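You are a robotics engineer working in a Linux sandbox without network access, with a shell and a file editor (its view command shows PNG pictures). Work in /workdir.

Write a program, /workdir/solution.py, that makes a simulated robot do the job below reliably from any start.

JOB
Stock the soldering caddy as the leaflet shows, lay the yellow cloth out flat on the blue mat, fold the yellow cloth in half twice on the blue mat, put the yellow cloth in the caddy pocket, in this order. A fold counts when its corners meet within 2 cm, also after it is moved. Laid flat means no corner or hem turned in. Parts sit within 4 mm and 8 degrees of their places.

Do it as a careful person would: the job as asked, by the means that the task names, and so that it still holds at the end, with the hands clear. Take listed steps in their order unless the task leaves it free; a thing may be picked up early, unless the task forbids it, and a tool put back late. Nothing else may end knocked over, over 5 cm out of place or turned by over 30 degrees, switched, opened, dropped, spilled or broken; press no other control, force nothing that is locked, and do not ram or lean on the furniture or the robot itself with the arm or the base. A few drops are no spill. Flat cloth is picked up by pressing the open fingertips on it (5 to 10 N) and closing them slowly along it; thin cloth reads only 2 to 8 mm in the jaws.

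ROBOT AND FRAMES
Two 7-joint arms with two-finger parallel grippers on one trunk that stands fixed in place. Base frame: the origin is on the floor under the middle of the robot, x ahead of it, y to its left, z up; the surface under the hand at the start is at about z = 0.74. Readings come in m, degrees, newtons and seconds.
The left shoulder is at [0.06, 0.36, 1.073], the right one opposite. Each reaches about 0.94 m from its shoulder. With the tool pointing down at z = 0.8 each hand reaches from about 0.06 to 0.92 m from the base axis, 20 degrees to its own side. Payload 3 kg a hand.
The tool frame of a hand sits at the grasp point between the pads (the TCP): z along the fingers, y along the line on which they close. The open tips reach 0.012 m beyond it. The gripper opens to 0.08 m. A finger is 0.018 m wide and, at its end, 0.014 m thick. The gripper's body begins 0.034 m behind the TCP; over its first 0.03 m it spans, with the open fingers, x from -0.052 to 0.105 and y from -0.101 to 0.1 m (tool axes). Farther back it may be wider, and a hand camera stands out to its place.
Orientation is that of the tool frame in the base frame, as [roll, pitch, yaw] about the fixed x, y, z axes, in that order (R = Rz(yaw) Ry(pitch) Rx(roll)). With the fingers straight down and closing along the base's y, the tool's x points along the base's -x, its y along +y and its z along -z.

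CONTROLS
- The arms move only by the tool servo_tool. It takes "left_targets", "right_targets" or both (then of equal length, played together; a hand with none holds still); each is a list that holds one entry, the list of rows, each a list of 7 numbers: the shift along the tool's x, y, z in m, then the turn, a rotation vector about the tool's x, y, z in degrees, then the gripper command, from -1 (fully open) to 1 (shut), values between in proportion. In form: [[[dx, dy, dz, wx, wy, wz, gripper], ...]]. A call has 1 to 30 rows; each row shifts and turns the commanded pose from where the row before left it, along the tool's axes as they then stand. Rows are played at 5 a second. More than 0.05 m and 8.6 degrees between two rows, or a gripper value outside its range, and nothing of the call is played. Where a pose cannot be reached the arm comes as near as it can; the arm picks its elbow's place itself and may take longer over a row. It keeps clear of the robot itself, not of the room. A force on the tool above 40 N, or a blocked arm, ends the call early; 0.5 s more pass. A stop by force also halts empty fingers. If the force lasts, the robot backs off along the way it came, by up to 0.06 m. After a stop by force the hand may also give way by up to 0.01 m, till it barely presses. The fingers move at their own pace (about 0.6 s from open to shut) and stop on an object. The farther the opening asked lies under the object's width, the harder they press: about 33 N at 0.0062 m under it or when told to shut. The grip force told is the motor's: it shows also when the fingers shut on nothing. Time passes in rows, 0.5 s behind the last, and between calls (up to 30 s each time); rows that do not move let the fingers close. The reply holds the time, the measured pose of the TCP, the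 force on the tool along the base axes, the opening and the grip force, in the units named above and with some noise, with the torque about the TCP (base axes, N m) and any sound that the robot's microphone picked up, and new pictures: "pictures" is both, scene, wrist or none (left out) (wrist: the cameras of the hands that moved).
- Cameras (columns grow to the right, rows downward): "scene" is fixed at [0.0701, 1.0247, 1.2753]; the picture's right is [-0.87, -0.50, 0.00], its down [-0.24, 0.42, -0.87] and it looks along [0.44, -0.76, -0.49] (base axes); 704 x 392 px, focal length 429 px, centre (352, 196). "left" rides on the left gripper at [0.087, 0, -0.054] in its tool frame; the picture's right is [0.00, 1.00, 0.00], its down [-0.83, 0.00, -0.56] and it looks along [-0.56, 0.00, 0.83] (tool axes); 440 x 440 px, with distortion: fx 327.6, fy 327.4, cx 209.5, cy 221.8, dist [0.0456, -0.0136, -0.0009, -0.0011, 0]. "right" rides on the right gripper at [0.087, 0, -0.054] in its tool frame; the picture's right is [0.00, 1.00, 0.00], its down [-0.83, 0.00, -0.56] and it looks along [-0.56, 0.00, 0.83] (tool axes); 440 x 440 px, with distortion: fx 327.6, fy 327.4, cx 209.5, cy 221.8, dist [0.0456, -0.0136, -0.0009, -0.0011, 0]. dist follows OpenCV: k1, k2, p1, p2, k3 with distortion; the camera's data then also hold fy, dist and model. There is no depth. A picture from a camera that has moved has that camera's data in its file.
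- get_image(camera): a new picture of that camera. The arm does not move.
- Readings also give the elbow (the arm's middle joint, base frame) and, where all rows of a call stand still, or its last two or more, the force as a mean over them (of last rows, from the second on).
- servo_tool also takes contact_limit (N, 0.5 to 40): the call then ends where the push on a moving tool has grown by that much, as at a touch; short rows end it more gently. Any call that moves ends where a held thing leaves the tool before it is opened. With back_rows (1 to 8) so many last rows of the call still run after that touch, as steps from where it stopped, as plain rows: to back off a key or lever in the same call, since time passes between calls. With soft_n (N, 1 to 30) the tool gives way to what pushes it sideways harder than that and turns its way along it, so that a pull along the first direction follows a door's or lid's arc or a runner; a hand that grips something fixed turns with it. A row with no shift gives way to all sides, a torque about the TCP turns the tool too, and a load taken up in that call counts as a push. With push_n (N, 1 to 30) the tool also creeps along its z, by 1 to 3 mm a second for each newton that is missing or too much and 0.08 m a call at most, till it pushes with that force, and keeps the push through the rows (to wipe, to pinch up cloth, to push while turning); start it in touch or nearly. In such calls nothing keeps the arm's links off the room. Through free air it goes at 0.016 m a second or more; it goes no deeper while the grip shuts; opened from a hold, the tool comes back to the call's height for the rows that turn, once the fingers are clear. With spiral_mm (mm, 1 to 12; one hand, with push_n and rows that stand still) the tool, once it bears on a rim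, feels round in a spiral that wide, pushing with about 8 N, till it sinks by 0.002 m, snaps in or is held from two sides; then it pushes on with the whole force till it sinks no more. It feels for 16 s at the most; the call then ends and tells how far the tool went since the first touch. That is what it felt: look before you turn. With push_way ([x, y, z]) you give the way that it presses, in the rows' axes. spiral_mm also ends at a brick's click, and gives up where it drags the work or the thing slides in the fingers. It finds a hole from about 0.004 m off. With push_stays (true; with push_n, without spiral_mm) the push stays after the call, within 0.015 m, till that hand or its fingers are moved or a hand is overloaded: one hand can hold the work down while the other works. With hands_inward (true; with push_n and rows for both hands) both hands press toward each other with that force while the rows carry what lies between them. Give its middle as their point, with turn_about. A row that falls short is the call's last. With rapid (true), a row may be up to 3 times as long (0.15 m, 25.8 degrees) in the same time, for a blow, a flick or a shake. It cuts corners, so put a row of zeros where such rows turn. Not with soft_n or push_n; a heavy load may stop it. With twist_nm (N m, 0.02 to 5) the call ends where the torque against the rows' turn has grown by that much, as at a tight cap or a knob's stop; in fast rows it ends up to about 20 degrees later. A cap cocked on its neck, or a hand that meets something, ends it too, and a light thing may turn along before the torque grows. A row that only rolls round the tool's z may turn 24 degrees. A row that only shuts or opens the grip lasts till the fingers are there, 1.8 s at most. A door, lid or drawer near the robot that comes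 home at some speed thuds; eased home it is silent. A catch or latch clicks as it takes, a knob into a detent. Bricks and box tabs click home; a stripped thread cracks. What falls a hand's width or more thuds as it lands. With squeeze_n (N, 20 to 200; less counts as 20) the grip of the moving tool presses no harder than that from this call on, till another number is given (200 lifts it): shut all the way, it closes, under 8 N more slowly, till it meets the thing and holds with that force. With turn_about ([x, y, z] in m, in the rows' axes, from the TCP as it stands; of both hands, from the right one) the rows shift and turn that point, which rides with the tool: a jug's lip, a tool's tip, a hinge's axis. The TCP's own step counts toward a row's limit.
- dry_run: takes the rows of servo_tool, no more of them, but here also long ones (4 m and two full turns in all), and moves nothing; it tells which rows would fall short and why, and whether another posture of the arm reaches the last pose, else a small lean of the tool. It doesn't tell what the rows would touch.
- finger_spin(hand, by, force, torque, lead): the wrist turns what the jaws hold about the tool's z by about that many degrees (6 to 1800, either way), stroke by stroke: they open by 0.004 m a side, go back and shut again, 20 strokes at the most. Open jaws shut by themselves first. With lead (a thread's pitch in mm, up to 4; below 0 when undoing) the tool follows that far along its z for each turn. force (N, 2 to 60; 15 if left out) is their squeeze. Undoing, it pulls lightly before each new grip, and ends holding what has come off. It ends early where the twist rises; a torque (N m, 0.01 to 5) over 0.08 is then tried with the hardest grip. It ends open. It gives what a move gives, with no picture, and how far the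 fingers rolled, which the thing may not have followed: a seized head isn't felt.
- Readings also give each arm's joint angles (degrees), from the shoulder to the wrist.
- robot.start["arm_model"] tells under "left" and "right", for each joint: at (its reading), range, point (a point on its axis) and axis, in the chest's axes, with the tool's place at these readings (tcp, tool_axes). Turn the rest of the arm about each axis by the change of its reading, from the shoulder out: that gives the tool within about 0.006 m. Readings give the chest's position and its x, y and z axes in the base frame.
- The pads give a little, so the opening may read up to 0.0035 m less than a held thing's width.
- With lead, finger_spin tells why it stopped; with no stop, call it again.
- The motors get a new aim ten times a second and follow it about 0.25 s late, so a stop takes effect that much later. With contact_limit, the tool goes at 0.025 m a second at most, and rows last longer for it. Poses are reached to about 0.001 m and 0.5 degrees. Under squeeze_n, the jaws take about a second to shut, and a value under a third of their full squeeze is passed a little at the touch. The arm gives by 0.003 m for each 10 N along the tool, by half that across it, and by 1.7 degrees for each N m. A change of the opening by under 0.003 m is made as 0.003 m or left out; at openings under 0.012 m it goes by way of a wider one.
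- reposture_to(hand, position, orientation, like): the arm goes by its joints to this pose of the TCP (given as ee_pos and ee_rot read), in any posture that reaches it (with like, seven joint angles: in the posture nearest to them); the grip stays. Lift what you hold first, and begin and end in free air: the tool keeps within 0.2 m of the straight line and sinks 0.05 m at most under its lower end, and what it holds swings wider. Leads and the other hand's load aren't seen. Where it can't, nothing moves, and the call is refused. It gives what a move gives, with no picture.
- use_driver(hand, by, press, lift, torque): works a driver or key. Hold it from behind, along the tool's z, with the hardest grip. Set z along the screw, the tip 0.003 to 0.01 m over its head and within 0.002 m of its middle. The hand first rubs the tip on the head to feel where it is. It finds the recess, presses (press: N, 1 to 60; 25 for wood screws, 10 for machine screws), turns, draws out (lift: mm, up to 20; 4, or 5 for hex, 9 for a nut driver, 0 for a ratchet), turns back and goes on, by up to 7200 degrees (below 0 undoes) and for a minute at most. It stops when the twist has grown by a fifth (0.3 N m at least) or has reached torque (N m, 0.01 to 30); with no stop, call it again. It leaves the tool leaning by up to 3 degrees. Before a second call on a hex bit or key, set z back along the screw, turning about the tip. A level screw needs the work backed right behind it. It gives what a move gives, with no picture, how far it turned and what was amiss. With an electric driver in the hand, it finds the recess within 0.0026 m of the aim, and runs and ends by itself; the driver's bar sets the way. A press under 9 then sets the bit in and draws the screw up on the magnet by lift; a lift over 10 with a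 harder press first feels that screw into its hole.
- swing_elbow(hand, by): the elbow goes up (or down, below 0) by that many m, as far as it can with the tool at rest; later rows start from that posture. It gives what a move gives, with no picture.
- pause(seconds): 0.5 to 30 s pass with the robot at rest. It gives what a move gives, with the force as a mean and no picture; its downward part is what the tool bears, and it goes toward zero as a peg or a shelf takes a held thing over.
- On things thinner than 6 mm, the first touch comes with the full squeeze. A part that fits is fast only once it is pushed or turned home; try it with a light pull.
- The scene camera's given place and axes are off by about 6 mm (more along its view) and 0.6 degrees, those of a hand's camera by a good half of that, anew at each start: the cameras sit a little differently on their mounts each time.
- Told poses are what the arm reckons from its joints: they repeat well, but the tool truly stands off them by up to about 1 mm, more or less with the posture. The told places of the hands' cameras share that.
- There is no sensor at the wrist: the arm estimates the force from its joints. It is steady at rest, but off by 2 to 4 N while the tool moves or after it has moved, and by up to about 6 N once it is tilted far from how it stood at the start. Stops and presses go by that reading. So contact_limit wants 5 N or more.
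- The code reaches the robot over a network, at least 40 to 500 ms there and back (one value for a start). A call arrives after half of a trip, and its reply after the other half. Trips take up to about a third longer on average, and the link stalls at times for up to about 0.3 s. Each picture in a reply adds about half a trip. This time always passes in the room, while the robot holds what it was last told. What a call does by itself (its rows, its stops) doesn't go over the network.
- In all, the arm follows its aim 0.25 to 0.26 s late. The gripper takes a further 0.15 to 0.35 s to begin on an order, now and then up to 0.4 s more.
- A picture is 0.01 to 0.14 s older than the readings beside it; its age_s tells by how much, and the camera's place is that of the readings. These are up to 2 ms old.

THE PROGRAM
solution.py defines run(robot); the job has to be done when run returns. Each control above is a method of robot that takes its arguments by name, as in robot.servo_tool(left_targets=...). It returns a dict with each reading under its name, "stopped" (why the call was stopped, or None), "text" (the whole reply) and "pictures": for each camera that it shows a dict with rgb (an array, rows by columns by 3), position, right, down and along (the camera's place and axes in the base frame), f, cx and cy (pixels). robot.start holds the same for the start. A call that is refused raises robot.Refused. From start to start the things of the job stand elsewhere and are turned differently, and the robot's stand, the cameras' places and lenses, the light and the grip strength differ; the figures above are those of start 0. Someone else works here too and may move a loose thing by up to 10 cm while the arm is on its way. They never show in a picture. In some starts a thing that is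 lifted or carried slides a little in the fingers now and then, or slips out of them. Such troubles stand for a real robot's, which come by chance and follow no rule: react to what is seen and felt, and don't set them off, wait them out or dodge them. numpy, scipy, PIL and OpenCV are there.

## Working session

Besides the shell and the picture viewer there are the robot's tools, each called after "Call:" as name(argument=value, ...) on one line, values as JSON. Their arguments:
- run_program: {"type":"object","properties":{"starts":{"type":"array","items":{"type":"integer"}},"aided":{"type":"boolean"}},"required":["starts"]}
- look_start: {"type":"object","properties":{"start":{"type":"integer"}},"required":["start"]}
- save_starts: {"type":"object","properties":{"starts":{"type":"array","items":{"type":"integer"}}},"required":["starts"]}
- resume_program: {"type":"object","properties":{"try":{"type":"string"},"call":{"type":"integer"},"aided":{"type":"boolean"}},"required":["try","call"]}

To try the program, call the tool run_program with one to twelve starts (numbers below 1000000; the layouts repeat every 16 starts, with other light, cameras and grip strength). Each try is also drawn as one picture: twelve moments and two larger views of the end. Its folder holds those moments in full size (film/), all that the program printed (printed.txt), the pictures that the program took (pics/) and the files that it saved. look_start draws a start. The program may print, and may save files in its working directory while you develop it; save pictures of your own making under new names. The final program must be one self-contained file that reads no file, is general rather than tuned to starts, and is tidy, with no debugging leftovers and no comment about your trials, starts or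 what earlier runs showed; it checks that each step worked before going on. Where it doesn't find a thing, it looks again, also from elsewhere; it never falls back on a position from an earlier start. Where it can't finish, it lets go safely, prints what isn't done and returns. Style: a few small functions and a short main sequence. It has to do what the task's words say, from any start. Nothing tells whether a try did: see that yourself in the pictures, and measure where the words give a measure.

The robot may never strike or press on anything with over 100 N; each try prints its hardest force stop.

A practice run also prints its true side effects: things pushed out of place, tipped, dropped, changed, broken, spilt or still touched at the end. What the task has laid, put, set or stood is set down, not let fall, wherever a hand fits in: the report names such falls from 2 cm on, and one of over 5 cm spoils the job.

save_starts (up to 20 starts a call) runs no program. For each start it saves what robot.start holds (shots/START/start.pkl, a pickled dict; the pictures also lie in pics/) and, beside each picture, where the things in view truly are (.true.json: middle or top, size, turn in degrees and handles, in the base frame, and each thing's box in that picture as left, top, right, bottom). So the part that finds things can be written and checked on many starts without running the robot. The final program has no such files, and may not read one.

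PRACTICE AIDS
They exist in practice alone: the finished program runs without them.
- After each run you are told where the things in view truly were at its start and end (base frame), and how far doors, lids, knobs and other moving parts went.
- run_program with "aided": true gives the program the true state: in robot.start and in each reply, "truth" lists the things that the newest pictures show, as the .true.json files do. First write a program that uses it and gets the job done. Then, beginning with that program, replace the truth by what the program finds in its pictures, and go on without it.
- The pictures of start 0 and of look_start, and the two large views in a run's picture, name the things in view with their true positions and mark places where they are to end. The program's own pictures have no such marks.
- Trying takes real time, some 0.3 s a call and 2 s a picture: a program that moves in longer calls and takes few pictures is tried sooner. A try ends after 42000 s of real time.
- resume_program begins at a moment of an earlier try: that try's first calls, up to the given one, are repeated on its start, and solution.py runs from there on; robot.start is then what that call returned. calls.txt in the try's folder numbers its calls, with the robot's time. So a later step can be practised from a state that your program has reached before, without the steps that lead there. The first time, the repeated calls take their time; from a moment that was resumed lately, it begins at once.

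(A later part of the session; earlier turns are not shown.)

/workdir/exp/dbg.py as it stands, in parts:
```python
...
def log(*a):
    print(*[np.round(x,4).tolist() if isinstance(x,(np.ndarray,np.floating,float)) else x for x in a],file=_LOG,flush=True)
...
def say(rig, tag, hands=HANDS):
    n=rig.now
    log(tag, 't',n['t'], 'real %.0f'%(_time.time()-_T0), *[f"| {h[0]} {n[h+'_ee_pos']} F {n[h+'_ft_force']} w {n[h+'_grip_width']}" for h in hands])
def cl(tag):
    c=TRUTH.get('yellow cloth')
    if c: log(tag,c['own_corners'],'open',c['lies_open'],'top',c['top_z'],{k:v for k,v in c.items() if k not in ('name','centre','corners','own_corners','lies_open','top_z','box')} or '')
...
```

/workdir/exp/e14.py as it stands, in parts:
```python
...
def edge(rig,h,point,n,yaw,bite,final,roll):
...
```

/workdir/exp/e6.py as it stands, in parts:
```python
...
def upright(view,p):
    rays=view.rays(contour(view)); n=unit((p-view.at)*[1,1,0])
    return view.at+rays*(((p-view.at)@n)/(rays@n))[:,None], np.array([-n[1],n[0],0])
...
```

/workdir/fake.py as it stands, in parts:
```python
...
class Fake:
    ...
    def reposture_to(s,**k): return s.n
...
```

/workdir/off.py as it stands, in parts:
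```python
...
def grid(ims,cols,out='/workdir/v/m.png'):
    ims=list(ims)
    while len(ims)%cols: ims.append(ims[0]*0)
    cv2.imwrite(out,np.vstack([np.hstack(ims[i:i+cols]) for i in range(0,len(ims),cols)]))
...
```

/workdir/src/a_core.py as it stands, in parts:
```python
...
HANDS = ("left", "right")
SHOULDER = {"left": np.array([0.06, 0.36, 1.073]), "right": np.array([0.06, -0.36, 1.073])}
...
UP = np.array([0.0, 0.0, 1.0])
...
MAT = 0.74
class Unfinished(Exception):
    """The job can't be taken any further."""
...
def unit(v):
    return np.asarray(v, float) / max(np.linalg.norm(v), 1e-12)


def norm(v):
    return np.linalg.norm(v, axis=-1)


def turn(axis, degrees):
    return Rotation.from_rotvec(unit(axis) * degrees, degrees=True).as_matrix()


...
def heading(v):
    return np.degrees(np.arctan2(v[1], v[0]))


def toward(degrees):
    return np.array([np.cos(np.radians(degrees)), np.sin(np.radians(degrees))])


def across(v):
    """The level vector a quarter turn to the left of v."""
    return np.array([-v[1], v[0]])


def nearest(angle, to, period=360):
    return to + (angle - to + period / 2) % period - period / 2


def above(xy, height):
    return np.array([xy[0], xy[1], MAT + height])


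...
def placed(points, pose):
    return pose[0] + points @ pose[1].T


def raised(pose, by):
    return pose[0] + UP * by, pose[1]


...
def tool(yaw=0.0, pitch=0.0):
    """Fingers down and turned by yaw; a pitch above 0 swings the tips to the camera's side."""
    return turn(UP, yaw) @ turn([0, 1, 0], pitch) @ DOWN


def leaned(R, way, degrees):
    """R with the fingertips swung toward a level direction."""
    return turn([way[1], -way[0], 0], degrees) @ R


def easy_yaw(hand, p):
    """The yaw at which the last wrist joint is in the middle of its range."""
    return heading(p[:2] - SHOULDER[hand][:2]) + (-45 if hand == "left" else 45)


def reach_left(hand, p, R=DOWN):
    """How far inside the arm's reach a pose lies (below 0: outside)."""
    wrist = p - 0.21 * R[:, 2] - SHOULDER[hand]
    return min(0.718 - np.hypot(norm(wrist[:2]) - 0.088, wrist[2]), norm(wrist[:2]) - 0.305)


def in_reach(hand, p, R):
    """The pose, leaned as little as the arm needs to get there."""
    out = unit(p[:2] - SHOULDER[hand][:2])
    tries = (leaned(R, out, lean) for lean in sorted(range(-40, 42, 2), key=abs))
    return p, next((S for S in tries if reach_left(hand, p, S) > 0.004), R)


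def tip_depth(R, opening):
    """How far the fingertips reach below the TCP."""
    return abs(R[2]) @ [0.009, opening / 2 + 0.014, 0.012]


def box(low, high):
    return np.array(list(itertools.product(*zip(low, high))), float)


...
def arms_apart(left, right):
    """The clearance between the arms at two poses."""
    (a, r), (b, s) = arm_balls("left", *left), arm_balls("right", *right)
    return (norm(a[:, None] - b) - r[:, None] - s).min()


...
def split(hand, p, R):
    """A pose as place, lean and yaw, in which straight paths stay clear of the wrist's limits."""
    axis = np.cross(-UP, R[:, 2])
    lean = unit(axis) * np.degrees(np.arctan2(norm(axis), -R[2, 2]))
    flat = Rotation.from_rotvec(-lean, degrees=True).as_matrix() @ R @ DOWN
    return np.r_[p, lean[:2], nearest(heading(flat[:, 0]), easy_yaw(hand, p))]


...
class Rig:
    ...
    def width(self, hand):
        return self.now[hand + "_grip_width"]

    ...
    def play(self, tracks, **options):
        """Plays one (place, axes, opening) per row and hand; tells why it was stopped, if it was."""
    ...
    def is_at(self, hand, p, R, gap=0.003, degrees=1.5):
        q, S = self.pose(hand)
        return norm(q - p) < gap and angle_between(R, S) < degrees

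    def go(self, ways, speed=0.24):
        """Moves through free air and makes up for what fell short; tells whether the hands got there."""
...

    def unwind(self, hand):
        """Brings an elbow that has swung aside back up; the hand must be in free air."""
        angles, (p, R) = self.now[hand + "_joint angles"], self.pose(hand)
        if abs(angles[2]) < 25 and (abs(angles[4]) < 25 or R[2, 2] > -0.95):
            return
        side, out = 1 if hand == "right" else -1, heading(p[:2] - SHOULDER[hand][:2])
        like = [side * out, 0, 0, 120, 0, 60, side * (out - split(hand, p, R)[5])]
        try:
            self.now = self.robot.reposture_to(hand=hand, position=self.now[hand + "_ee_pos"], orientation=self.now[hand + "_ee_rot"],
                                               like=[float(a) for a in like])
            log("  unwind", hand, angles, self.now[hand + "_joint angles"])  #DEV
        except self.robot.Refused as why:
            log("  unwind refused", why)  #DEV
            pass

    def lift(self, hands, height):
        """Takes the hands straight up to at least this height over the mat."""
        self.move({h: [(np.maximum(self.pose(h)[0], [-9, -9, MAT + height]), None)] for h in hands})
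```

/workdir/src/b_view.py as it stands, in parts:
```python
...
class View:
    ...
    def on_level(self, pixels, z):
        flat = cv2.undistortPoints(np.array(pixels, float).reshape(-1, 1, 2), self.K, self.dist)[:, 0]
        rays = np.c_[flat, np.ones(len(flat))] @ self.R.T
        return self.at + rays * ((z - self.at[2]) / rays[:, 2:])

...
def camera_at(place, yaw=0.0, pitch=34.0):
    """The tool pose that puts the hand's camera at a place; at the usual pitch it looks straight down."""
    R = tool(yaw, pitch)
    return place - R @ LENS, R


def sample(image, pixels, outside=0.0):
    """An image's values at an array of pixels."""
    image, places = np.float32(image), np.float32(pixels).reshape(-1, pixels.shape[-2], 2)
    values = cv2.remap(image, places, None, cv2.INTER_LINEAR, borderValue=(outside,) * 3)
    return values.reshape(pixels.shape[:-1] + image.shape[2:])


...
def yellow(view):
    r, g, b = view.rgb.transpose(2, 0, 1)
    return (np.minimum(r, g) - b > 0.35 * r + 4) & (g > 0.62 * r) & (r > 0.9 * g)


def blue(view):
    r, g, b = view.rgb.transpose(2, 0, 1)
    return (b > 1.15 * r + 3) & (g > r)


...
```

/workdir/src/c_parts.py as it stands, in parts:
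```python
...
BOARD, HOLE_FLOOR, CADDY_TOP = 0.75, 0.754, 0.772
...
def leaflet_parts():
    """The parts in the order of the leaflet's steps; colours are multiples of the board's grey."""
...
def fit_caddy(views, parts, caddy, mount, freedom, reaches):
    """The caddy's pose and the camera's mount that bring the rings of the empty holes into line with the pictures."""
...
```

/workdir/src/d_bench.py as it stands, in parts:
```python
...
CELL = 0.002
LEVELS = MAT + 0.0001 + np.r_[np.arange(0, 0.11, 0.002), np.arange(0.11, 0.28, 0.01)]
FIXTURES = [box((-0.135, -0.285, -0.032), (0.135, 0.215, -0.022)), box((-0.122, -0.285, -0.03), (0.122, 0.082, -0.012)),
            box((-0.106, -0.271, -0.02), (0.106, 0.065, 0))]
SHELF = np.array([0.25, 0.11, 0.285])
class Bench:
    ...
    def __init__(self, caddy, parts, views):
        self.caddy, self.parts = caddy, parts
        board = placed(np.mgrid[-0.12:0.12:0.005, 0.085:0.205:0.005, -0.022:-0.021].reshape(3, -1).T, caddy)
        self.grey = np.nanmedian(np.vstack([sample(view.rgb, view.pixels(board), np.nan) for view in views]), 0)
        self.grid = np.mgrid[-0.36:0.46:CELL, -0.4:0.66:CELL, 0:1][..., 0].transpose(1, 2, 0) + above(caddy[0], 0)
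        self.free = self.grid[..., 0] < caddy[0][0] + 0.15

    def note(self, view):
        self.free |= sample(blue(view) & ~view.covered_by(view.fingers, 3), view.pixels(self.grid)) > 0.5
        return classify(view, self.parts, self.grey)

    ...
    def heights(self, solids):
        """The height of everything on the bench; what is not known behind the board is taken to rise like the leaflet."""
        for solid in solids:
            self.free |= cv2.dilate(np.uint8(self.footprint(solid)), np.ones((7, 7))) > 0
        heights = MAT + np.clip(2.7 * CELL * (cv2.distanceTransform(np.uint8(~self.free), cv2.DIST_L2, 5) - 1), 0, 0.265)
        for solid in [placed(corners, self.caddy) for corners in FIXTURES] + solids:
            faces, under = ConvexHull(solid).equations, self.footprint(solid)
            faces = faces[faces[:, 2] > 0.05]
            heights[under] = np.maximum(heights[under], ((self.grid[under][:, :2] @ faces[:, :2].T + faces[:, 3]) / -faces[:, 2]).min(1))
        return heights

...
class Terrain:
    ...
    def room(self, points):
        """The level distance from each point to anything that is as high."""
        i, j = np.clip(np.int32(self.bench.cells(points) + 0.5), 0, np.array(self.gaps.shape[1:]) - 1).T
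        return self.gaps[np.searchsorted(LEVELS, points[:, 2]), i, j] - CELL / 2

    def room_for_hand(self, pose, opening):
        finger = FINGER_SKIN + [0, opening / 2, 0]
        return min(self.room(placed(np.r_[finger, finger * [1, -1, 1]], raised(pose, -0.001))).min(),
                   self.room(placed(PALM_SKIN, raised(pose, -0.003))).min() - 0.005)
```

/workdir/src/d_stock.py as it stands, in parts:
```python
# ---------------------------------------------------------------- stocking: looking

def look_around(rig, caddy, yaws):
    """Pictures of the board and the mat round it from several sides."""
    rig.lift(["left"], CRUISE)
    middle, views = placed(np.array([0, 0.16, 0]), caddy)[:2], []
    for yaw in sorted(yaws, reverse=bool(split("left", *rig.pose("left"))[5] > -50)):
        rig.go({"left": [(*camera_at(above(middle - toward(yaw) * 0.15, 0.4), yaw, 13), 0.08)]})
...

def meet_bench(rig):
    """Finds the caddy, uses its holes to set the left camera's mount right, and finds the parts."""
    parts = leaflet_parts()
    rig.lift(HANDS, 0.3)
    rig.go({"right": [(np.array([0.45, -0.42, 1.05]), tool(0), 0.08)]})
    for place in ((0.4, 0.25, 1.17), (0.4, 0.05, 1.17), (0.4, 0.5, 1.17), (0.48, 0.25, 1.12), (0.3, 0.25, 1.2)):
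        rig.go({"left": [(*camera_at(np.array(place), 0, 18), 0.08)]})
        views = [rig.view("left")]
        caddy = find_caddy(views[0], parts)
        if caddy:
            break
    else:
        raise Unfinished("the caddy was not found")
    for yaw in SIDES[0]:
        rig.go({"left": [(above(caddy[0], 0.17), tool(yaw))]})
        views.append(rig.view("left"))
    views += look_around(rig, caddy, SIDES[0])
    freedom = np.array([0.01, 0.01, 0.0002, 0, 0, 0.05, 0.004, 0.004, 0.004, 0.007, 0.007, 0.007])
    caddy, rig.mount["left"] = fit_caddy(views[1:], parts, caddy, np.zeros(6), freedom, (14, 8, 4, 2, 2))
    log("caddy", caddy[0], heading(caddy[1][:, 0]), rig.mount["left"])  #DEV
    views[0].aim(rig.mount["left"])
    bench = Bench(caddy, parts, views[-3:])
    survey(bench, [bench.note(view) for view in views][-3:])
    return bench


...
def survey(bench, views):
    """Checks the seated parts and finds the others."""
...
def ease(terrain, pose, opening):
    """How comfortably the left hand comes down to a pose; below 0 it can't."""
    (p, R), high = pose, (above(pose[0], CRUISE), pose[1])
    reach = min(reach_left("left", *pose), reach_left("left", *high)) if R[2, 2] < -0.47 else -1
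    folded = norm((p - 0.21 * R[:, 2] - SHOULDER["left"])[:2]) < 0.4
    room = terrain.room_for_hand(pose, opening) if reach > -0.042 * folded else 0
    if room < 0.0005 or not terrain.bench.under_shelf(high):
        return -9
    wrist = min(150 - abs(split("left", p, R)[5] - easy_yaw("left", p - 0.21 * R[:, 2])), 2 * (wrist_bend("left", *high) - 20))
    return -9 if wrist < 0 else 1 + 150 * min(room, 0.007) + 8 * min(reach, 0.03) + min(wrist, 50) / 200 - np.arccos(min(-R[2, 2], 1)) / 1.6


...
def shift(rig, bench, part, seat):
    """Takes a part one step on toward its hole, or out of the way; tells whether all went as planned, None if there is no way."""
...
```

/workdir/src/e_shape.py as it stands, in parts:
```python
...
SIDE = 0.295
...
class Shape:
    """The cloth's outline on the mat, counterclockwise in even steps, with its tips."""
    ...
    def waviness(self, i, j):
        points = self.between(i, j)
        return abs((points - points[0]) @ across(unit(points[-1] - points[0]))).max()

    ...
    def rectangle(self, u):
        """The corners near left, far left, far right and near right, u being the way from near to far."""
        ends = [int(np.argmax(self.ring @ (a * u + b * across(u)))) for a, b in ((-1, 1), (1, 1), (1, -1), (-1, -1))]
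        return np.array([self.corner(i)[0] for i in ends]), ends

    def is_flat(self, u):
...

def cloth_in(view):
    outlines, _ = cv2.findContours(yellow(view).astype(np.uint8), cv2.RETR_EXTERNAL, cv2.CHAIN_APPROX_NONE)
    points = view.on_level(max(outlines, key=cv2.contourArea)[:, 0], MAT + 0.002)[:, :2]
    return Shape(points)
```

View /workdir/v/m.png

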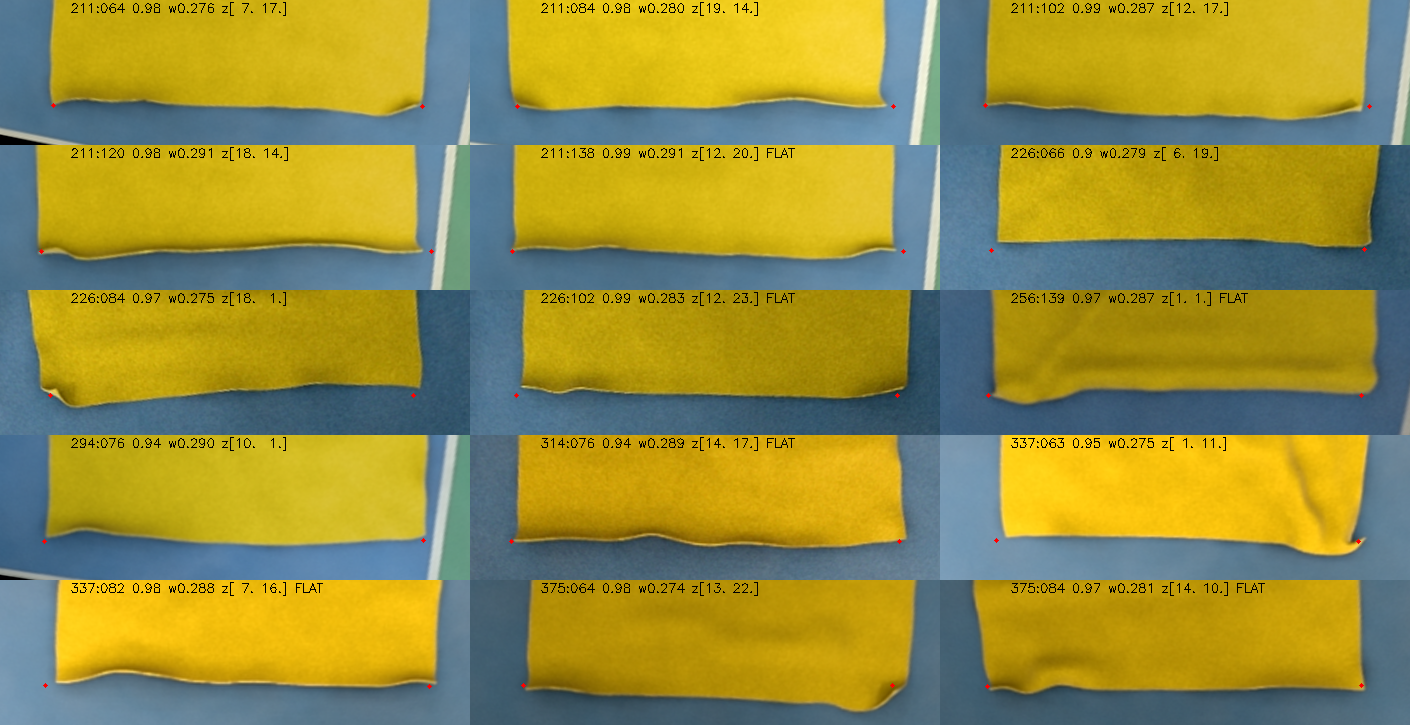

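```bash
cd /workdir
cp src/f_cloth.py src/f_cloth_024.py
python3 - <<'E'
def sub(f,a,b,n=1):
    s=open(f).read(); assert s.count(a)>=1,(f,a); open(f,'w').write(s.replace(a,b) if n==0 else s.replace(a,b,n))
f='src/a_core.py'
s=open(f).read(); a=s.index('    def unwind'); b=s.index('    def lift')
s=s[:a]+'''    def unwind(self, hand, goal=None):
        """Brings an elbow that has swung aside back up, or a stuck arm to its goal; the hand must be in free air."""
        angles, (p, R) = self.now[hand + "_joint angles"], goal or self.pose(hand)
        if abs(angles[2]) < 25 and (abs(angles[4]) < 25 or R[2, 2] > -0.95) and self.is_at(hand, p, R, 0.02, 8):
            return
        side, out = 1 if hand == "right" else -1, heading(p[:2] - SHOULDER[hand][:2])
        like = [side * out, 0, 0, 120, 0, 60, side * (out - split(hand, p, R)[5])]
        try:
            self.now = self.robot.reposture_to(hand=hand, position=p.tolist(), like=[float(a) for a in like],
                                               orientation=Rotation.from_matrix(R).as_euler("xyz", degrees=True).tolist())
            log("  unwind", hand, angles, self.now[hand + "_joint angles"])  #DEV
        except self.robot.Refused as why:
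            log("  unwind refused", why)  #DEV
            pass

    def travel(self, hand, p, R):
        """Takes the empty hand to a pose high over the bench, keeping it off its shoulder."""
        here, out = self.pose(hand)[0], self.pose(hand)[0] - SHOULDER[hand]
        clear = here + np.r_[unit(out[:2]) * max(0.42 - norm(out[:2]), 0), max(MAT + 0.16 - here[2], 0)]
        self.go({hand: [(clear, None)] * bool(norm(clear - here) > 0.01) + [(p, R, 0.08)]})
        self.unwind(hand, (p, R))

'''+s[b:]
open(f,'w').write(s)
sub(f,'norm(wrist[:2]) - 0.305)','norm(wrist[:2]) - 0.315)')
sub('src/d_stock.py','reach > -0.042 * folded','reach > -0.052 * folded')
f='src/d_bench.py'
sub(f,'-0.4:0.66:CELL','-0.8:0.66:CELL')
sub(f,'''        self.free = self.grid[..., 0] < caddy[0][0] + 0.15
''','''        self.free = self.grid[..., 0] < caddy[0][0] + 0.15
        self.corner, self.pocket = placed(np.array([[-0.185, -0.285, 0], [0, -0.164, 0]]), caddy)[:, :2]
''')
sub(f,'''sample(blue(view) & ~view''','''sample((blue(view) | yellow(view)) & ~view''')
sub(f,'''        heights = MAT + np.clip(2.7 * CELL * (cv2.distanceTransform(np.uint8(~self.free), cv2.DIST_L2, 5) - 1), 0, 0.265)
''','''        patches = ndimage.label(self.free)[0]
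        heights = MAT + np.clip(2.7 * CELL * (cv2.distanceTransform(np.uint8(patches != patches[0, 0]), cv2.DIST_L2, 5) - 1), 0, 0.265)
''')
sub(f,'''            box((-0.106, -0.271, -0.02), (0.106, 0.065, 0))]''','''            box((-0.106, -0.064, -0.02), (0.106, 0.065, 0)), box((-0.106, -0.271, -0.02), (0.106, -0.264, 0)),
            box((-0.106, -0.271, -0.02), (-0.1, 0, 0)), box((0.1, -0.271, -0.02), (0.106, 0, 0))]''')
sub(f,'box((-0.122, -0.285, -0.03), (0.122, 0.082, -0.012)),','''box((-0.106, -0.271, -0.03), (0.106, 0.065, -0.018)),
            box((-0.122, -0.285, -0.03), (0.122, -0.27, -0.012)), box((-0.122, 0.06, -0.03), (0.122, 0.082, -0.012)),''')
f='src/d_stock.py'
sub(f,'''def meet_bench(rig):
    """Finds the caddy, uses its holes to set the left camera's mount right, and finds the parts."""
    parts = leaflet_parts()
    rig.lift(HANDS, 0.3)
    rig.go({"right": [(np.array([0.45, -0.42, 1.05]), tool(0), 0.08)]})
''','''def set_right_camera(rig, parts, caddy):
    """Sets the right camera's mount right by the caddy's holes."""
    rig.travel("left", above(caddy[0][:2] + [0, 0.3], 0.28), tool(-60))
    views = []
    for offset, height, yaw in (((-0.02, -0.2), 0.36, 80), ((0, -0.12), 0.18, 100), ((-0.12, -0.1), 0.28, 30)):
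        rig.travel("right", *in_reach("right", above(caddy[0][:2] + offset, height), tool(yaw)))
        views.append(rig.view("right"))
    rig.mount["right"] = fit_caddy(views, parts, caddy, np.zeros(6), np.r_[0.0005, 0.0005, 0.0002, 0, 0, 0.002, MOUNT], (14, 8, 4, 2, 2))[1]
    log("right mount", rig.mount["right"], np.concatenate(fit_caddy.last[1]).std())  #DEV
    rig.travel("right", *RIGHT_REST)


def meet_bench(rig):
    """Finds the caddy, uses its holes to set the cameras' mounts right, and finds the parts."""
    parts = leaflet_parts()
    rig.lift(HANDS, 0.3)
    rig.travel("right", *RIGHT_REST)
''')
sub(f,'''    freedom = np.array([0.01, 0.01, 0.0002, 0, 0, 0.05, 0.004, 0.004, 0.004, 0.007, 0.007, 0.007])
    caddy, rig.mount["left"] = fit_caddy(views[1:], parts, caddy, np.zeros(6), freedom, (14, 8, 4, 2, 2))
''','''    caddy, rig.mount["left"] = fit_caddy(views[1:], parts, caddy, np.zeros(6), np.r_[0.01, 0.01, 0.0002, 0, 0, 0.05, MOUNT], (14, 8, 4, 2, 2))
''')
sub(f,'''    survey(bench, [bench.note(view) for view in views][-3:])
''','''    survey(bench, [bench.note(view) for view in views][-3:])
    set_right_camera(rig, parts, caddy)
''')
sub(f,'''# ---------------------------------------------------------------- stocking: looking

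''','''# ---------------------------------------------------------------- stocking: looking

MOUNT = np.array([0.004, 0.004, 0.004, 0.007, 0.007, 0.007])
RIGHT_REST = np.array([0.45, -0.45, 1.05]), tool(0)


''')
f='src/e_shape.py'
s=open(f).read(); a=s.index('def cloth_in')
s=s[:a]+'''def cloth_in(view, height=0.002):
    outlines, _ = cv2.findContours(yellow(view).astype(np.uint8), cv2.RETR_EXTERNAL, cv2.CHAIN_APPROX_NONE)
    points = view.on_level(max(outlines, key=cv2.contourArea)[:, 0], MAT + height)[:, :2]
    return Shape(points)


def look_at_cloth(rig, bench, middle=None, height=0.002):
    """The cloth's shape, seen over the whole free strip or from right above a place."""
    rig.lift(HANDS, 0.1)
    rig.travel("left", above(bench.corner + [0.18, 0.42], 0.28), tool(-60))
    wide = camera_at(above(bench.corner + [0.075, -0.2], 0.47), 0, 10)
    rig.travel("right", *(wide if middle is None else camera_at(above(middle, 0.37), 20, 28)))
    view = bench.note(rig.view("right"))
    cl("state" if middle is None else "close")  #DEV
    return cloth_in(view, height)


'''
open(f,'w').write(s)
E
cat > src/f_cloth.py <<'E'
# ---------------------------------------------------------------- the cloth: taking it and laying it

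BITE, GAP, INSET = 0.045, 0.008, 0.015
THICK = 0.002


class Pinch:
    """A grip on the cloth's edge: one finger on the mat outside it, the other on the cloth."""

    def __init__(self, hand, point, normal, to_partner, layers=1, bite=BITE):
        self.hand, self.point, self.normal, self.layers, self.bite = hand, point, normal, layers, bite
        inward = across(normal) * np.sign(across(normal) @ to_partner)
        self.yaw = heading(inward)
        self.upright = leaned(tool(self.yaw), inward, np.interp(norm(to_partner), [0.13, 0.22], [14 if hand == "left" else 22, 0]))
        self.R = leaned(self.upright, -normal, (0.4 + 1.6 * layers) * BITE / bite)
        self.start, self.end = point - normal * (bite - GAP) / 2, point - normal * (bite - 0.006)

    def pose(self, xy, height, turned=0.0):
        """The pose that has the shut fingertips at a height over the mat."""
        p, R = in_reach(self.hand, above(xy, height + 0.012), turn(UP, turned) @ self.upright)
        return above(xy, height + tip_depth(R, 0.002)), R

    def pressing(self, height):
        return in_reach(self.hand, above(self.start, height + THICK * self.layers + tip_depth(self.R, self.bite + GAP)), self.R)

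    def margin(self, terrain):
        """The least room that the reach, the mat's edge and the things on the bench leave to this grip."""
        p = above(self.start, 0.004 + tip_depth(self.R, self.bite + GAP))
        wrist = abs(nearest(self.yaw - easy_yaw(self.hand, p), 0))
        reach = min(reach_left(self.hand, above(xy, 0.014), self.R) for xy in (self.start, self.end))
        on_mat = (self.point + self.normal * (GAP + 0.014) - terrain.bench.corner)[0] + 0.008
        return min(reach + 0.01, on_mat, (150 - wrist) / 1000, terrain.room_for_hand((p, self.R), self.bite + GAP))

    def stretch(self):
        """How far the arm is out beyond the folded postures in which a pressing hand chatters."""
        return norm(self.end - 0.21 * self.R[:2, 2] - SHOULDER[self.hand][:2]) - 0.47


def edge_grips(left, right, outward, layers, bite=BITE):
    """Both hands' grips on the edge between two corners."""
    along = unit(left - right)
    normal = across(along) * np.sign(across(along) @ outward)
    left, right = left - along * INSET, right + along * INSET
    return [Pinch("left", left, normal, right - left, layers, bite), Pinch("right", right, normal, left - right, layers, bite)]


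def elbow_room(grips):
    return min(arms_apart(*((above(xy, 0.014), g.R) for g, xy in zip(grips, places)))
               for places in ([g.start for g in grips], [g.end for g in grips]))


def come_over(rig, grips):
    """Brings the open hands just over their grips, the left one from its own side."""
    if all(g.hand == "left" for g in grips):
        rig.travel("right", above(grips[0].point * [0, 0] + [0.42, -0.66], 0.36), tool(0))
    for g in grips[::-1]:
        p, R = g.pressing(0.12)
        aside = [0, 0.12, 0.03] if g.hand == "left" and len(grips) > 1 else 0
        if not rig.go({g.hand: [in_reach(g.hand, p + aside, g.R) + (g.bite + GAP,)]}):
            return False
    return rig.go({g.hand: [g.pressing(height) for height in (0.08, 0.035, 0.02, 0.012, 0.008)] for g in grips})


def pinch_up(rig, grips):
    """Presses the open fingers on the cloth's edge and shuts them slowly; lets go again unless all hands hold it."""
    hands, floor = [g.hand for g in grips], THICK * grips[0].layers
    if come_over(rig, grips):
        for attempt in range(3):
            wide = min(grips[0].bite + GAP, max(rig.width(hand) for hand in hands))
            openings = np.r_[[wide] * (2 if attempt else 5), np.arange(wide - 0.005, 0.011 + floor, -0.005), [0.01 + floor] * 2]
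            shifts = (wide - np.r_[wide, wide, openings[:-2]]) / 2
            stop = rig.play({g.hand: [(rig.pose(g.hand)[0] - np.r_[g.normal, 0] * s, rig.pose(g.hand)[1], opening)
                                      for s, opening in zip(shifts, openings)] for g in grips}, push_n=7, squeeze_n=200)
            if not stop or max(rig.width(hand) for hand in hands) < 0.026:
                break
        rig.play({hand: [(*raised(rig.pose(hand), 0.001), 0)] * 4 for hand in hands}, pictures=PICS)
        say(rig, "pinched %d bite %.3f stretch %s" % (grips[0].layers, grips[0].bite, np.round([g.stretch() for g in grips], 2)), hands)  #DEV
        if all(rig.width(hand) > 0.0009 for hand in hands):
            return True
    log("  PINCH FAILED")  #DEV
    rig.play({hand: [(*raised(rig.pose(hand), up), 0.03) for up in (0.003, 0.004, 0.005, 0.02, 0.05)] for hand in hands})
    return False


class Carry:
    """The hands that hold the cloth; they move as one, given by their middle and the heading along the held edge."""

    def __init__(self, rig, grips):
        self.rig, self.grips, self.hands = rig, grips, [g.hand for g in grips]
        places = [rig.pose(g.hand)[0][:2] if rig else g.end for g in grips]
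        self.start, self.half = np.mean(places, 0), norm(places[0] - places[-1]) / 2
        self.line = nearest(heading(places[0] - places[-1] if self.half else across(grips[0].normal)), 80)

    def poses(self, middle, height, line):
        return [g.pose(middle + toward(line) * self.half * side, height, line - self.line) for g, side in zip(self.grips, (1, -1))]

    def move(self, stages, speed, **options):
        return self.rig.move(dict(zip(self.hands, zip(*(self.poses(*stage) for stage in stages)))), speed, **options)

    def lift(self, over, to, height, line):
        """Peels the cloth off the mat and takes it, hanging, to a place."""
        over = (self.start + over) / 2
        stages = [(self.start, 0.04, self.line), (over, height * 0.7, self.line)]
        stages += [(over + (to - over) * s, height + 0.02, self.line + (line - self.line) * s) for s in (0.2, 0.4, 0.6, 0.8, 1)]
        self.move(stages + [(to, height, line)] * 3, 0.18, pictures=PICS)

    def tighten(self, middle, height, line):
        """Parts the hands till the cloth between them is taut."""
        track, before = [], self.half
        for self.half in np.arange(before, min(before + 0.07, 0.175) + 0.003, 0.0025):
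            track.append([pose + (0,) for pose in self.poses(middle, height, line)])
        self.rig.play(dict(zip(HANDS, zip(*track))), contact_limit=6)
        self.half = norm(self.rig.pose("left")[0] - self.rig.pose("right")[0]) / 2 - 0.003
        say(self.rig, "tightened %.3f to %.3f" % (2 * before, 2 * self.half))  #DEV

    def lay(self, hem, way, length, laid, line, floor=0.0, drag=0.05):
        """Lays so much of the hanging length along a way, the trailing hem ending at a place."""
        top = floor + length
        stages = [(hem - way * drag, top + 0.012), (hem - way * (drag - 0.04), top - 0.008), (hem + way * (laid + 0.025), top - laid - 0.01)]
        self.move([stage + (line,) for stage in stages], 0.12, pictures=PICS)

    def let_go(self, way, wipe=1.0):
        """Opens the fingers so that the hem between them unrolls along the way; one that ends turned over is wiped open."""
        grip, poses = self.grips[0], {hand: self.rig.pose(hand) for hand in self.hands}
        flipped = poses[grip.hand][1][:2, 1] @ way * (grip.upright[:2, 1] @ grip.normal) < 0
        say(self.rig, "let go flipped %s way %s" % (flipped, way.round(2)), self.hands)  #DEV
        if flipped:
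            steps = [(0, 0, 0.03), (0, 0, 0.03)] + [(s, 0, 0.03) for s in np.arange(0.014, min(grip.bite + 0.03, wipe), 0.012)]
        else:
            opening = np.linspace(0.02, grip.bite + GAP, 6)
            steps = [(s / 2, 0, w) for s, w in zip(np.r_[0, 0, opening], np.r_[opening, opening[-1], opening[-1]])]
        steps += [(steps[-1][0], up, steps[-1][2]) for up in (0.02, 0.05)]
        tracks = {hand: [] for hand in self.hands}
        for (hand, (p, R)), (s, up, opening) in itertools.product(poses.items(), steps):
            q, S = in_reach(hand, p + np.r_[way * s, up], R)
            tracks[hand].append((q + UP * (tip_depth(S, opening) - tip_depth(R, 0.002)), S, opening))
        self.rig.play(tracks, pictures=PICS)


# ---------------------------------------------------------------- the cloth: where to lay it

def corners_of(middle, u, deep, wide):
    """Near left, far left, far right and near right."""
    return np.array([middle + u * deep / 2 * a + across(u) * wide / 2 * b for a, b in ((-1, 1), (1, 1), (1, -1), (-1, -1))])


def room_on_mat(terrain, corners):
    x, y = (corners - terrain.bench.corner).T
    return min(x.min() - 0.005, y.min() + 0.405, terrain.room(np.c_[corners, [MAT + 0.003] * 4]).min() - 0.012)


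def carry_margins(terrain, grips, line, stages):
    """The room for both hands at these stages (middle, height, how far they may lean to reach) of laying the cloth."""
    carry = Carry(None, grips)
    for middle, height, lean in stages:
        for g, side in zip(grips, (1, -1)):
            yield lean + reach_left(g.hand, above(middle + toward(line) * carry.half * side, height), turn(UP, line - carry.line) @ g.upright)
        poses = carry.poses(middle, height, line)
        yield arms_apart(*poses) - 0.04
        yield from (terrain.room_for_hand(pose, 0.03) + 0.01 for pose in poses)


def grip_margins(terrain, grips):
    yield from (g.stretch() / 2 + 0.015 for g in grips)
    yield elbow_room(grips) - 0.04
    yield from (g.margin(terrain) for g in grips)


def flat_margins(terrain, middle, u):
    """The room for laying the open cloth from far to near and for taking its far edge."""
    corners = corners_of(middle, u, SIDE, SIDE)
    yield room_on_mat(terrain, corners)
    grips = edge_grips(corners[1], corners[2], u, 1, NEAT)
    yield from grip_margins(terrain, grips)
    yield from carry_margins(terrain, grips, heading(u) + 90, [(middle - u * 0.11, 0.01, 0.06), (middle + u * 0.17, 0.27, 0.12)])


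def strip_margins(terrain, middle, u):
    """The room for the first fold, which leaves a strip along u, for the second fold and for picking up the result."""
    corners, way = corners_of(middle, u, SIDE, SIDE / 2), across(u)
    yield room_on_mat(terrain, corners)
    grips = edge_grips(corners[1], corners[2], u, 2, NEAT2)
    yield from grip_margins(terrain, grips)
    yield from carry_margins(terrain, grips, heading(way), [(middle - u * 0.11, 0.012, 0.03), (middle - u * 0.18, 0.012, 0.07)])
    stages = [(middle + way * 0.04, 0.01, 0.04), (middle + way * 0.11, 0.01, 0.07), (middle - way * 0.085, 0.1, 0.08)]
    yield from carry_margins(terrain, edge_grips(corners[1], corners[0], way, 1), heading(u), stages)
    yield stack_grip(terrain, corners_of(middle - u * SIDE / 4, u, SIDE / 2, SIDE / 2), u)[0]


def best_place(terrain, headings, margins):
    """The middle and the direction that leave the most room."""
    best, most = None, -1.0
    for step in (0.02, 0.005):
        centre, angles = (best[0], heading(best[1]) + np.array([-3, 0, 3])) if best else (terrain.bench.corner + [0.21, -0.18], headings)
        for x, y, angle in itertools.product(*[range(-2, 3) if best else sorted(range(-4, 5), key=abs)] * 2, angles):
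            place, least = (centre + step * np.array([x, y]), toward(angle)), 1.0
            for margin in margins(terrain, *place):
                least = min(least, margin)
                if least <= most:
                    break
            else:
                best, most = place, least
    log("  place", best[0] - terrain.bench.corner, heading(best[1]), np.round(list(margins(terrain, *best)), 3))  #DEV
    return best


# ---------------------------------------------------------------- the cloth: laying it flat

def sweep(rig, terrain, shape, tried):
    """Lifts the cloth by a tip with one hand and draws it out, so that a corner of it trails."""
    grips, corner = [], terrain.bench.corner
    for i, hand, side in itertools.product(shape.tips or [0], HANDS, (1, -1)):
        out = shape.line(i - 15, i + 15)[1]
        grip = Pinch(hand, shape[i] - out * 0.004, out, across(out) * side)
        worth = shape.corner(i)[1] + 8 * norm(shape[i] - shape.middle) - sum(norm(shape[i] - p) < 0.06 for p in tried)
        worth += 0.2 * (hand == "right") - abs(nearest(grip.yaw - easy_yaw(hand, above(shape[i], 0)), 0)) / 1000
        grips.append((worth + 30 * min(grip.margin(terrain), 0) - 2 * (grip.margin(terrain) < 0) + 15 * min(grip.stretch(), 0), grip))
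    grip = max(grips, key=lambda pair: pair[0])[1]
    hand, row = grip.hand, min(0.29, 0.58 - corner[0])
    end, way = (corner + [row, -0.37], toward(-87)) if hand == "right" else (corner + [row - 0.14, -0.07], toward(125))
    log("  sweep", hand, grip.point)  #DEV
    if not pinch_up(rig, [grip]):
        return tried + [grip.point]
    R = tool(nearest(grip.yaw + heading(way) - heading(grip.normal), easy_yaw(hand, above(end, 0)), 180))
    back = max(s for s in np.arange(0.1, 0.34, 0.02) if s < 0.11 or reach_left(hand, above(end - way * s, 0.36)) > -0.1)
    rig.go({hand: [(above(grip.end, 0.06), None), in_reach(hand, above(shape.middle, 0.3), grip.R), in_reach(hand, above(end - way * back, 0.38), R)]})
    rig.move({hand: [in_reach(hand, above(end - way * back * s, z), R) for s, z in ((0.85, 0.31), (0.55, 0.19), (0.1, 0.045), (0, 0.03))]})
    Carry(rig, [grip]).let_go(way, 0.04)
    return [end + way * BITE / 2]


def spread_choices(shape):
    """Pairs of places on the outline to lift the cloth by, each with its worth; the first is a corner."""
    looks = {i: shape.corner(i)[1] for i in shape.tips}
    for i, s in itertools.product(shape.tips, (-1, 1)):
        first = shape.line(i + 2 * s, i + 14 * s)
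        for k in range(60, 200):
            j = i + k * s
            length, other = norm(shape[j] - shape[i]), looks.get(j % len(shape.ring))
            if other is not None and -0.06 < length - SIDE < 0.02:
                worth = looks[i] + other + (0.2 + looks[i] * other) * np.exp(-((length - SIDE + 0.005) / 0.02) ** 2)
                yield worth - 8 * shape.waviness(i, j), first, shape.line(j - 14 * s, j - 2 * s)
            elif k % 4 == 0 and 0.14 < length < 0.28 and shape.waviness(j - 14, j + 14) < 0.008:
                worth = 1.5 * looks[i] - 2 * abs(length - 0.22) - 10 * shape.waviness(j - 14, j + 14)
                yield worth - 5 * shape.waviness(i, j), first, shape.line(j - 9, j + 9)


def plan_spread(terrain, shape, tried):
    """The best two grips that the hands can take, and the hand that has the corner."""
    plans = []
    for (worth, *places), hands in itertools.product(spread_choices(shape), (HANDS, HANDS[::-1])):
        apart, bite = places[0][0] - places[1][0], NEAT if worth > 1.3 and shape.area > 0.6 * SIDE ** 2 else BITE
        grips = sorted((Pinch(h, *place, apart * s, 1, bite) for h, place, s in zip(hands, places, (-1, 1))), key=lambda g: g.hand)
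        line = nearest(heading(grips[0].end - grips[1].end), 80)
        if -5 < line < 175:
            worth -= abs(line - 90) / 400 + sum(0.25 * (norm(g.point - p) < 0.05) for g in grips for p in tried)
            plans.append((worth + 6 * sum(min(g.stretch(), 0) for g in grips), grips, hands[0]))
    for worth, grips, lead in sorted(plans, key=lambda plan: -plan[0]):
        if worth > -0.3 and min(g.margin(terrain) for g in grips) > 0 and elbow_room(grips) > 0.055:
            log("  plan", worth, lead, np.array([g.point for g in grips]), elbow_room(grips))  #DEV
            return grips, lead


def spread(rig, shape, place, tried, grips, lead):
    """Lifts the cloth with both hands till it hangs free, and lays it down from far to near."""
    if not pinch_up(rig, grips):
        return tried + [g.point for g in grips] * 2
    carry, (middle, u) = Carry(rig, grips), place
    line, length = heading(u) + 90, SIDE - grips[0].bite
    carry.lift(shape.middle, middle + u * 0.1, length + 0.04, line)
    if carry.half < SIDE / 2 - INSET - 0.005:
        carry.tighten(middle + u * 0.1, length + 0.04, line)
    rest = max(SIDE / 2 - INSET - carry.half - 0.015, 0)
    end = middle - u * (length - SIDE / 2) + toward(line) * (rest if lead == "left" else -rest)
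    length += min(rest, 0.025)
    carry.lay(end + u * length, -u, length, length - 0.045, line)
    carry.move([(end, 0.005, line)], 0.1)
    carry.let_go(-u)
    return [rig.pose(hand)[0][:2] for hand in HANDS]


def lay_flat(rig, terrain):
    """Works the cloth open step by step; gives its shape and the grips on its far edge once it lies flat."""
    tried, place = [], best_place(terrain, range(0, 21, 5), flat_margins)
    for attempt in range(TRIES):
        shape = look_at_cloth(rig, terrain.bench)
        grips = edge_grips(*shape.rectangle(place[1])[0][1:3], place[1], 1, NEAT)
        if shape.is_flat(place[1]) and min(grip_margins(terrain, grips)) > -0.005:
            return shape, grips
        plan = shape.area > 0.3 * SIDE ** 2 and plan_spread(terrain, shape, tried)
        tried = spread(rig, shape, place, tried, *plan) if plan else sweep(rig, terrain, shape, tried)
    raise Unfinished("the cloth could not be laid flat")


# ---------------------------------------------------------------- the cloth: folding it

def turn_over(carry, corners, way, angles):
    """Takes the held edge along an arc over the fold to the two corners of the lower half, and lets it go there."""
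    grip, line = carry.grips[0], nearest(heading(corners[0] - corners[1]), carry.line, 180)
    way = across(toward(line)) * np.sign(across(toward(line)) @ way)
    fold, radius, stack = corners.mean(0) - way * SIDE / 2, SIDE / 2 - grip.bite + 0.007, 2 * THICK * grip.layers
    carry.move([(fold + way * radius * toward(a)[0], stack + 0.002 + 0.9 * radius * toward(a)[1], line) for a in angles], 0.09, pictures=PICS)
    carry.let_go(way)


def corner_below(rig, hand, way, outward):
    """The corner of the cloth's lower half that a hand has just laid down."""
    shape, p = cloth_in(rig.view(hand), 0.008), rig.pose(hand)[0][:2]
    near = (norm(shape.ring - p) < 0.16) & ((shape.ring - p) @ way > 0.03)
    return shape.ring[np.argmax(np.where(near, shape.ring @ (way + outward), -9))]


def fold_in_air(rig, shape, grips, place):
    """Lifts the cloth by an edge, lays its lower half to the right and the held half back onto it; gives the lower corners."""
    carry, (middle, u) = Carry(rig, grips), place
    way, line, length = across(u), heading(u), SIDE - grips[0].bite
    hem = middle + way * SIDE / 4
    carry.lift(shape.middle, hem + way * 0.05, length + 0.012, line)
    carry.lay(hem, -way, length, 0.06, line)
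    corners = np.array([corner_below(rig, hand, way, u * side) for hand, side in zip(HANDS, (1, -1))])
    log("  below", hem, corners); cl("  true")  #DEV
    carry.move([(corners.mean(0) - way * (SIDE / 2 + 0.018), length - SIDE / 2, line)], 0.12)
    carry.line, carry.grips = line, [g.turned(line - carry.line) for g in grips]
    turn_over(carry, corners, way, (90, 65, 40, 20, 7, 0))
    return corners


def nudge(rig, terrain, place, shift, layers):
    """Presses the left fingertips on the top layer and slides it."""
    poses = [in_reach("left", above(place, 0.02), tool(yaw)) for yaw in easy_yaw("left", above(place, 0)) + np.array([0, -45, 45, -90, 90])]
    R = max(poses, key=lambda pose: min(terrain.room_for_hand(pose, 0), 0.02 + abs(shift).max()))[1]
    p, count = above(place, THICK * layers + tip_depth(R, 0)), int(norm(shift) / 0.004) + 1
    rig.travel("right", np.array([0.42, -0.66, 1.1]), tool(0))
    if rig.go({"left": [(p + UP * up, R, 0) for up in (0.14, 0.04, 0.015, 0.008, 0.004)]}):
        p = rig.pose("left")[0]
        rig.play({"left": [(p + np.r_[shift, 0] * s, R, 0) for s in np.clip(np.arange(-4, count + 3) / count, 0, 1)]}, push_n=5)
        say(rig, "nudged %s by %s" % (place.round(3), shift.round(3)), ["left"])  #DEV
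    rig.move({"left": [raised(rig.pose("left"), up) for up in (0.004, 0.012, 0.06)]})


def stack_grip(terrain, corners, u):
    """The best grip on the closed corner of the twice folded cloth, with its margin."""
    point, normal = (corners[2], unit(u - across(u))) if DIAGONAL else (corners[1:3].mean(0), u)
    grips = [Pinch(hand, point - normal * 0.004 * DIAGONAL, normal, across(normal) * side, 4) for hand, side in zip(HANDS, (-1, 1))]
    return max(((min(g.margin(terrain), g.stretch() / 2 + 0.015), g) for g in grips), key=lambda pair: pair[0])


def into_pocket(rig, terrain, shape, grip):
    """Lifts the folded cloth and lays it into the pocket, the other side up."""
    carry, way, size = Carry(rig, [grip]), toward(-135 if DIAGONAL else 180), SIDE / 2 * (2 ** 0.5 if DIAGONAL else 1)
    line, length, floor = heading(across(-way)), size - BITE, HOLE_FLOOR - MAT
    hem = terrain.bench.pocket - way * size / 2 - [0, 0.008]
    carry.lift(shape.middle, hem - way * 0.025, length + 0.055, line)
    carry.lay(hem, way, length, length - 0.04, line, floor, 0.025)
    carry.move([(hem + way * length, floor + 0.012, line)], 0.08, pictures=PICS)
    log("  pocket room", terrain.room_for_hand(rig.pose(grip.hand), 0.03))  #DEV
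    carry.let_go(way, 0.03)
E
python3 - <<'E'
def sub(f,a,b,n=1):
    s=open(f).read(); assert s.count(a)>=1,(f,a); open(f,'w').write(s.replace(a,b) if n==0 else s.replace(a,b,n))
f='/workdir/src/f_cloth.py'
sub(f,'''    carry.line, carry.grips = line, [g.turned(line - carry.line) for g in grips]
''','')
sub(f,'''grip, line = carry.grips[0], nearest(heading(corners[0] - corners[1]), carry.line, 180)''','''grip, line = carry.grips[0], nearest(heading(corners[0] - corners[1]), 80)''')
sub(f,'''rig.travel("right", above(grips[0].point * [0, 0] + [0.42, -0.66], 0.36), tool(0))''','''rig.travel("right", *RIGHT_REST)''')
sub(f,'''rig.travel("right", np.array([0.42, -0.66, 1.1]), tool(0))''','''rig.travel("right", *RIGHT_REST)''')
sub('/workdir/src/d_stock.py','RIGHT_REST = np.array([0.45, -0.45, 1.05]), tool(0)','RIGHT_REST = np.array([0.42, -0.66, 1.1]), tool(0)')
E
```

```text
(no output)
```

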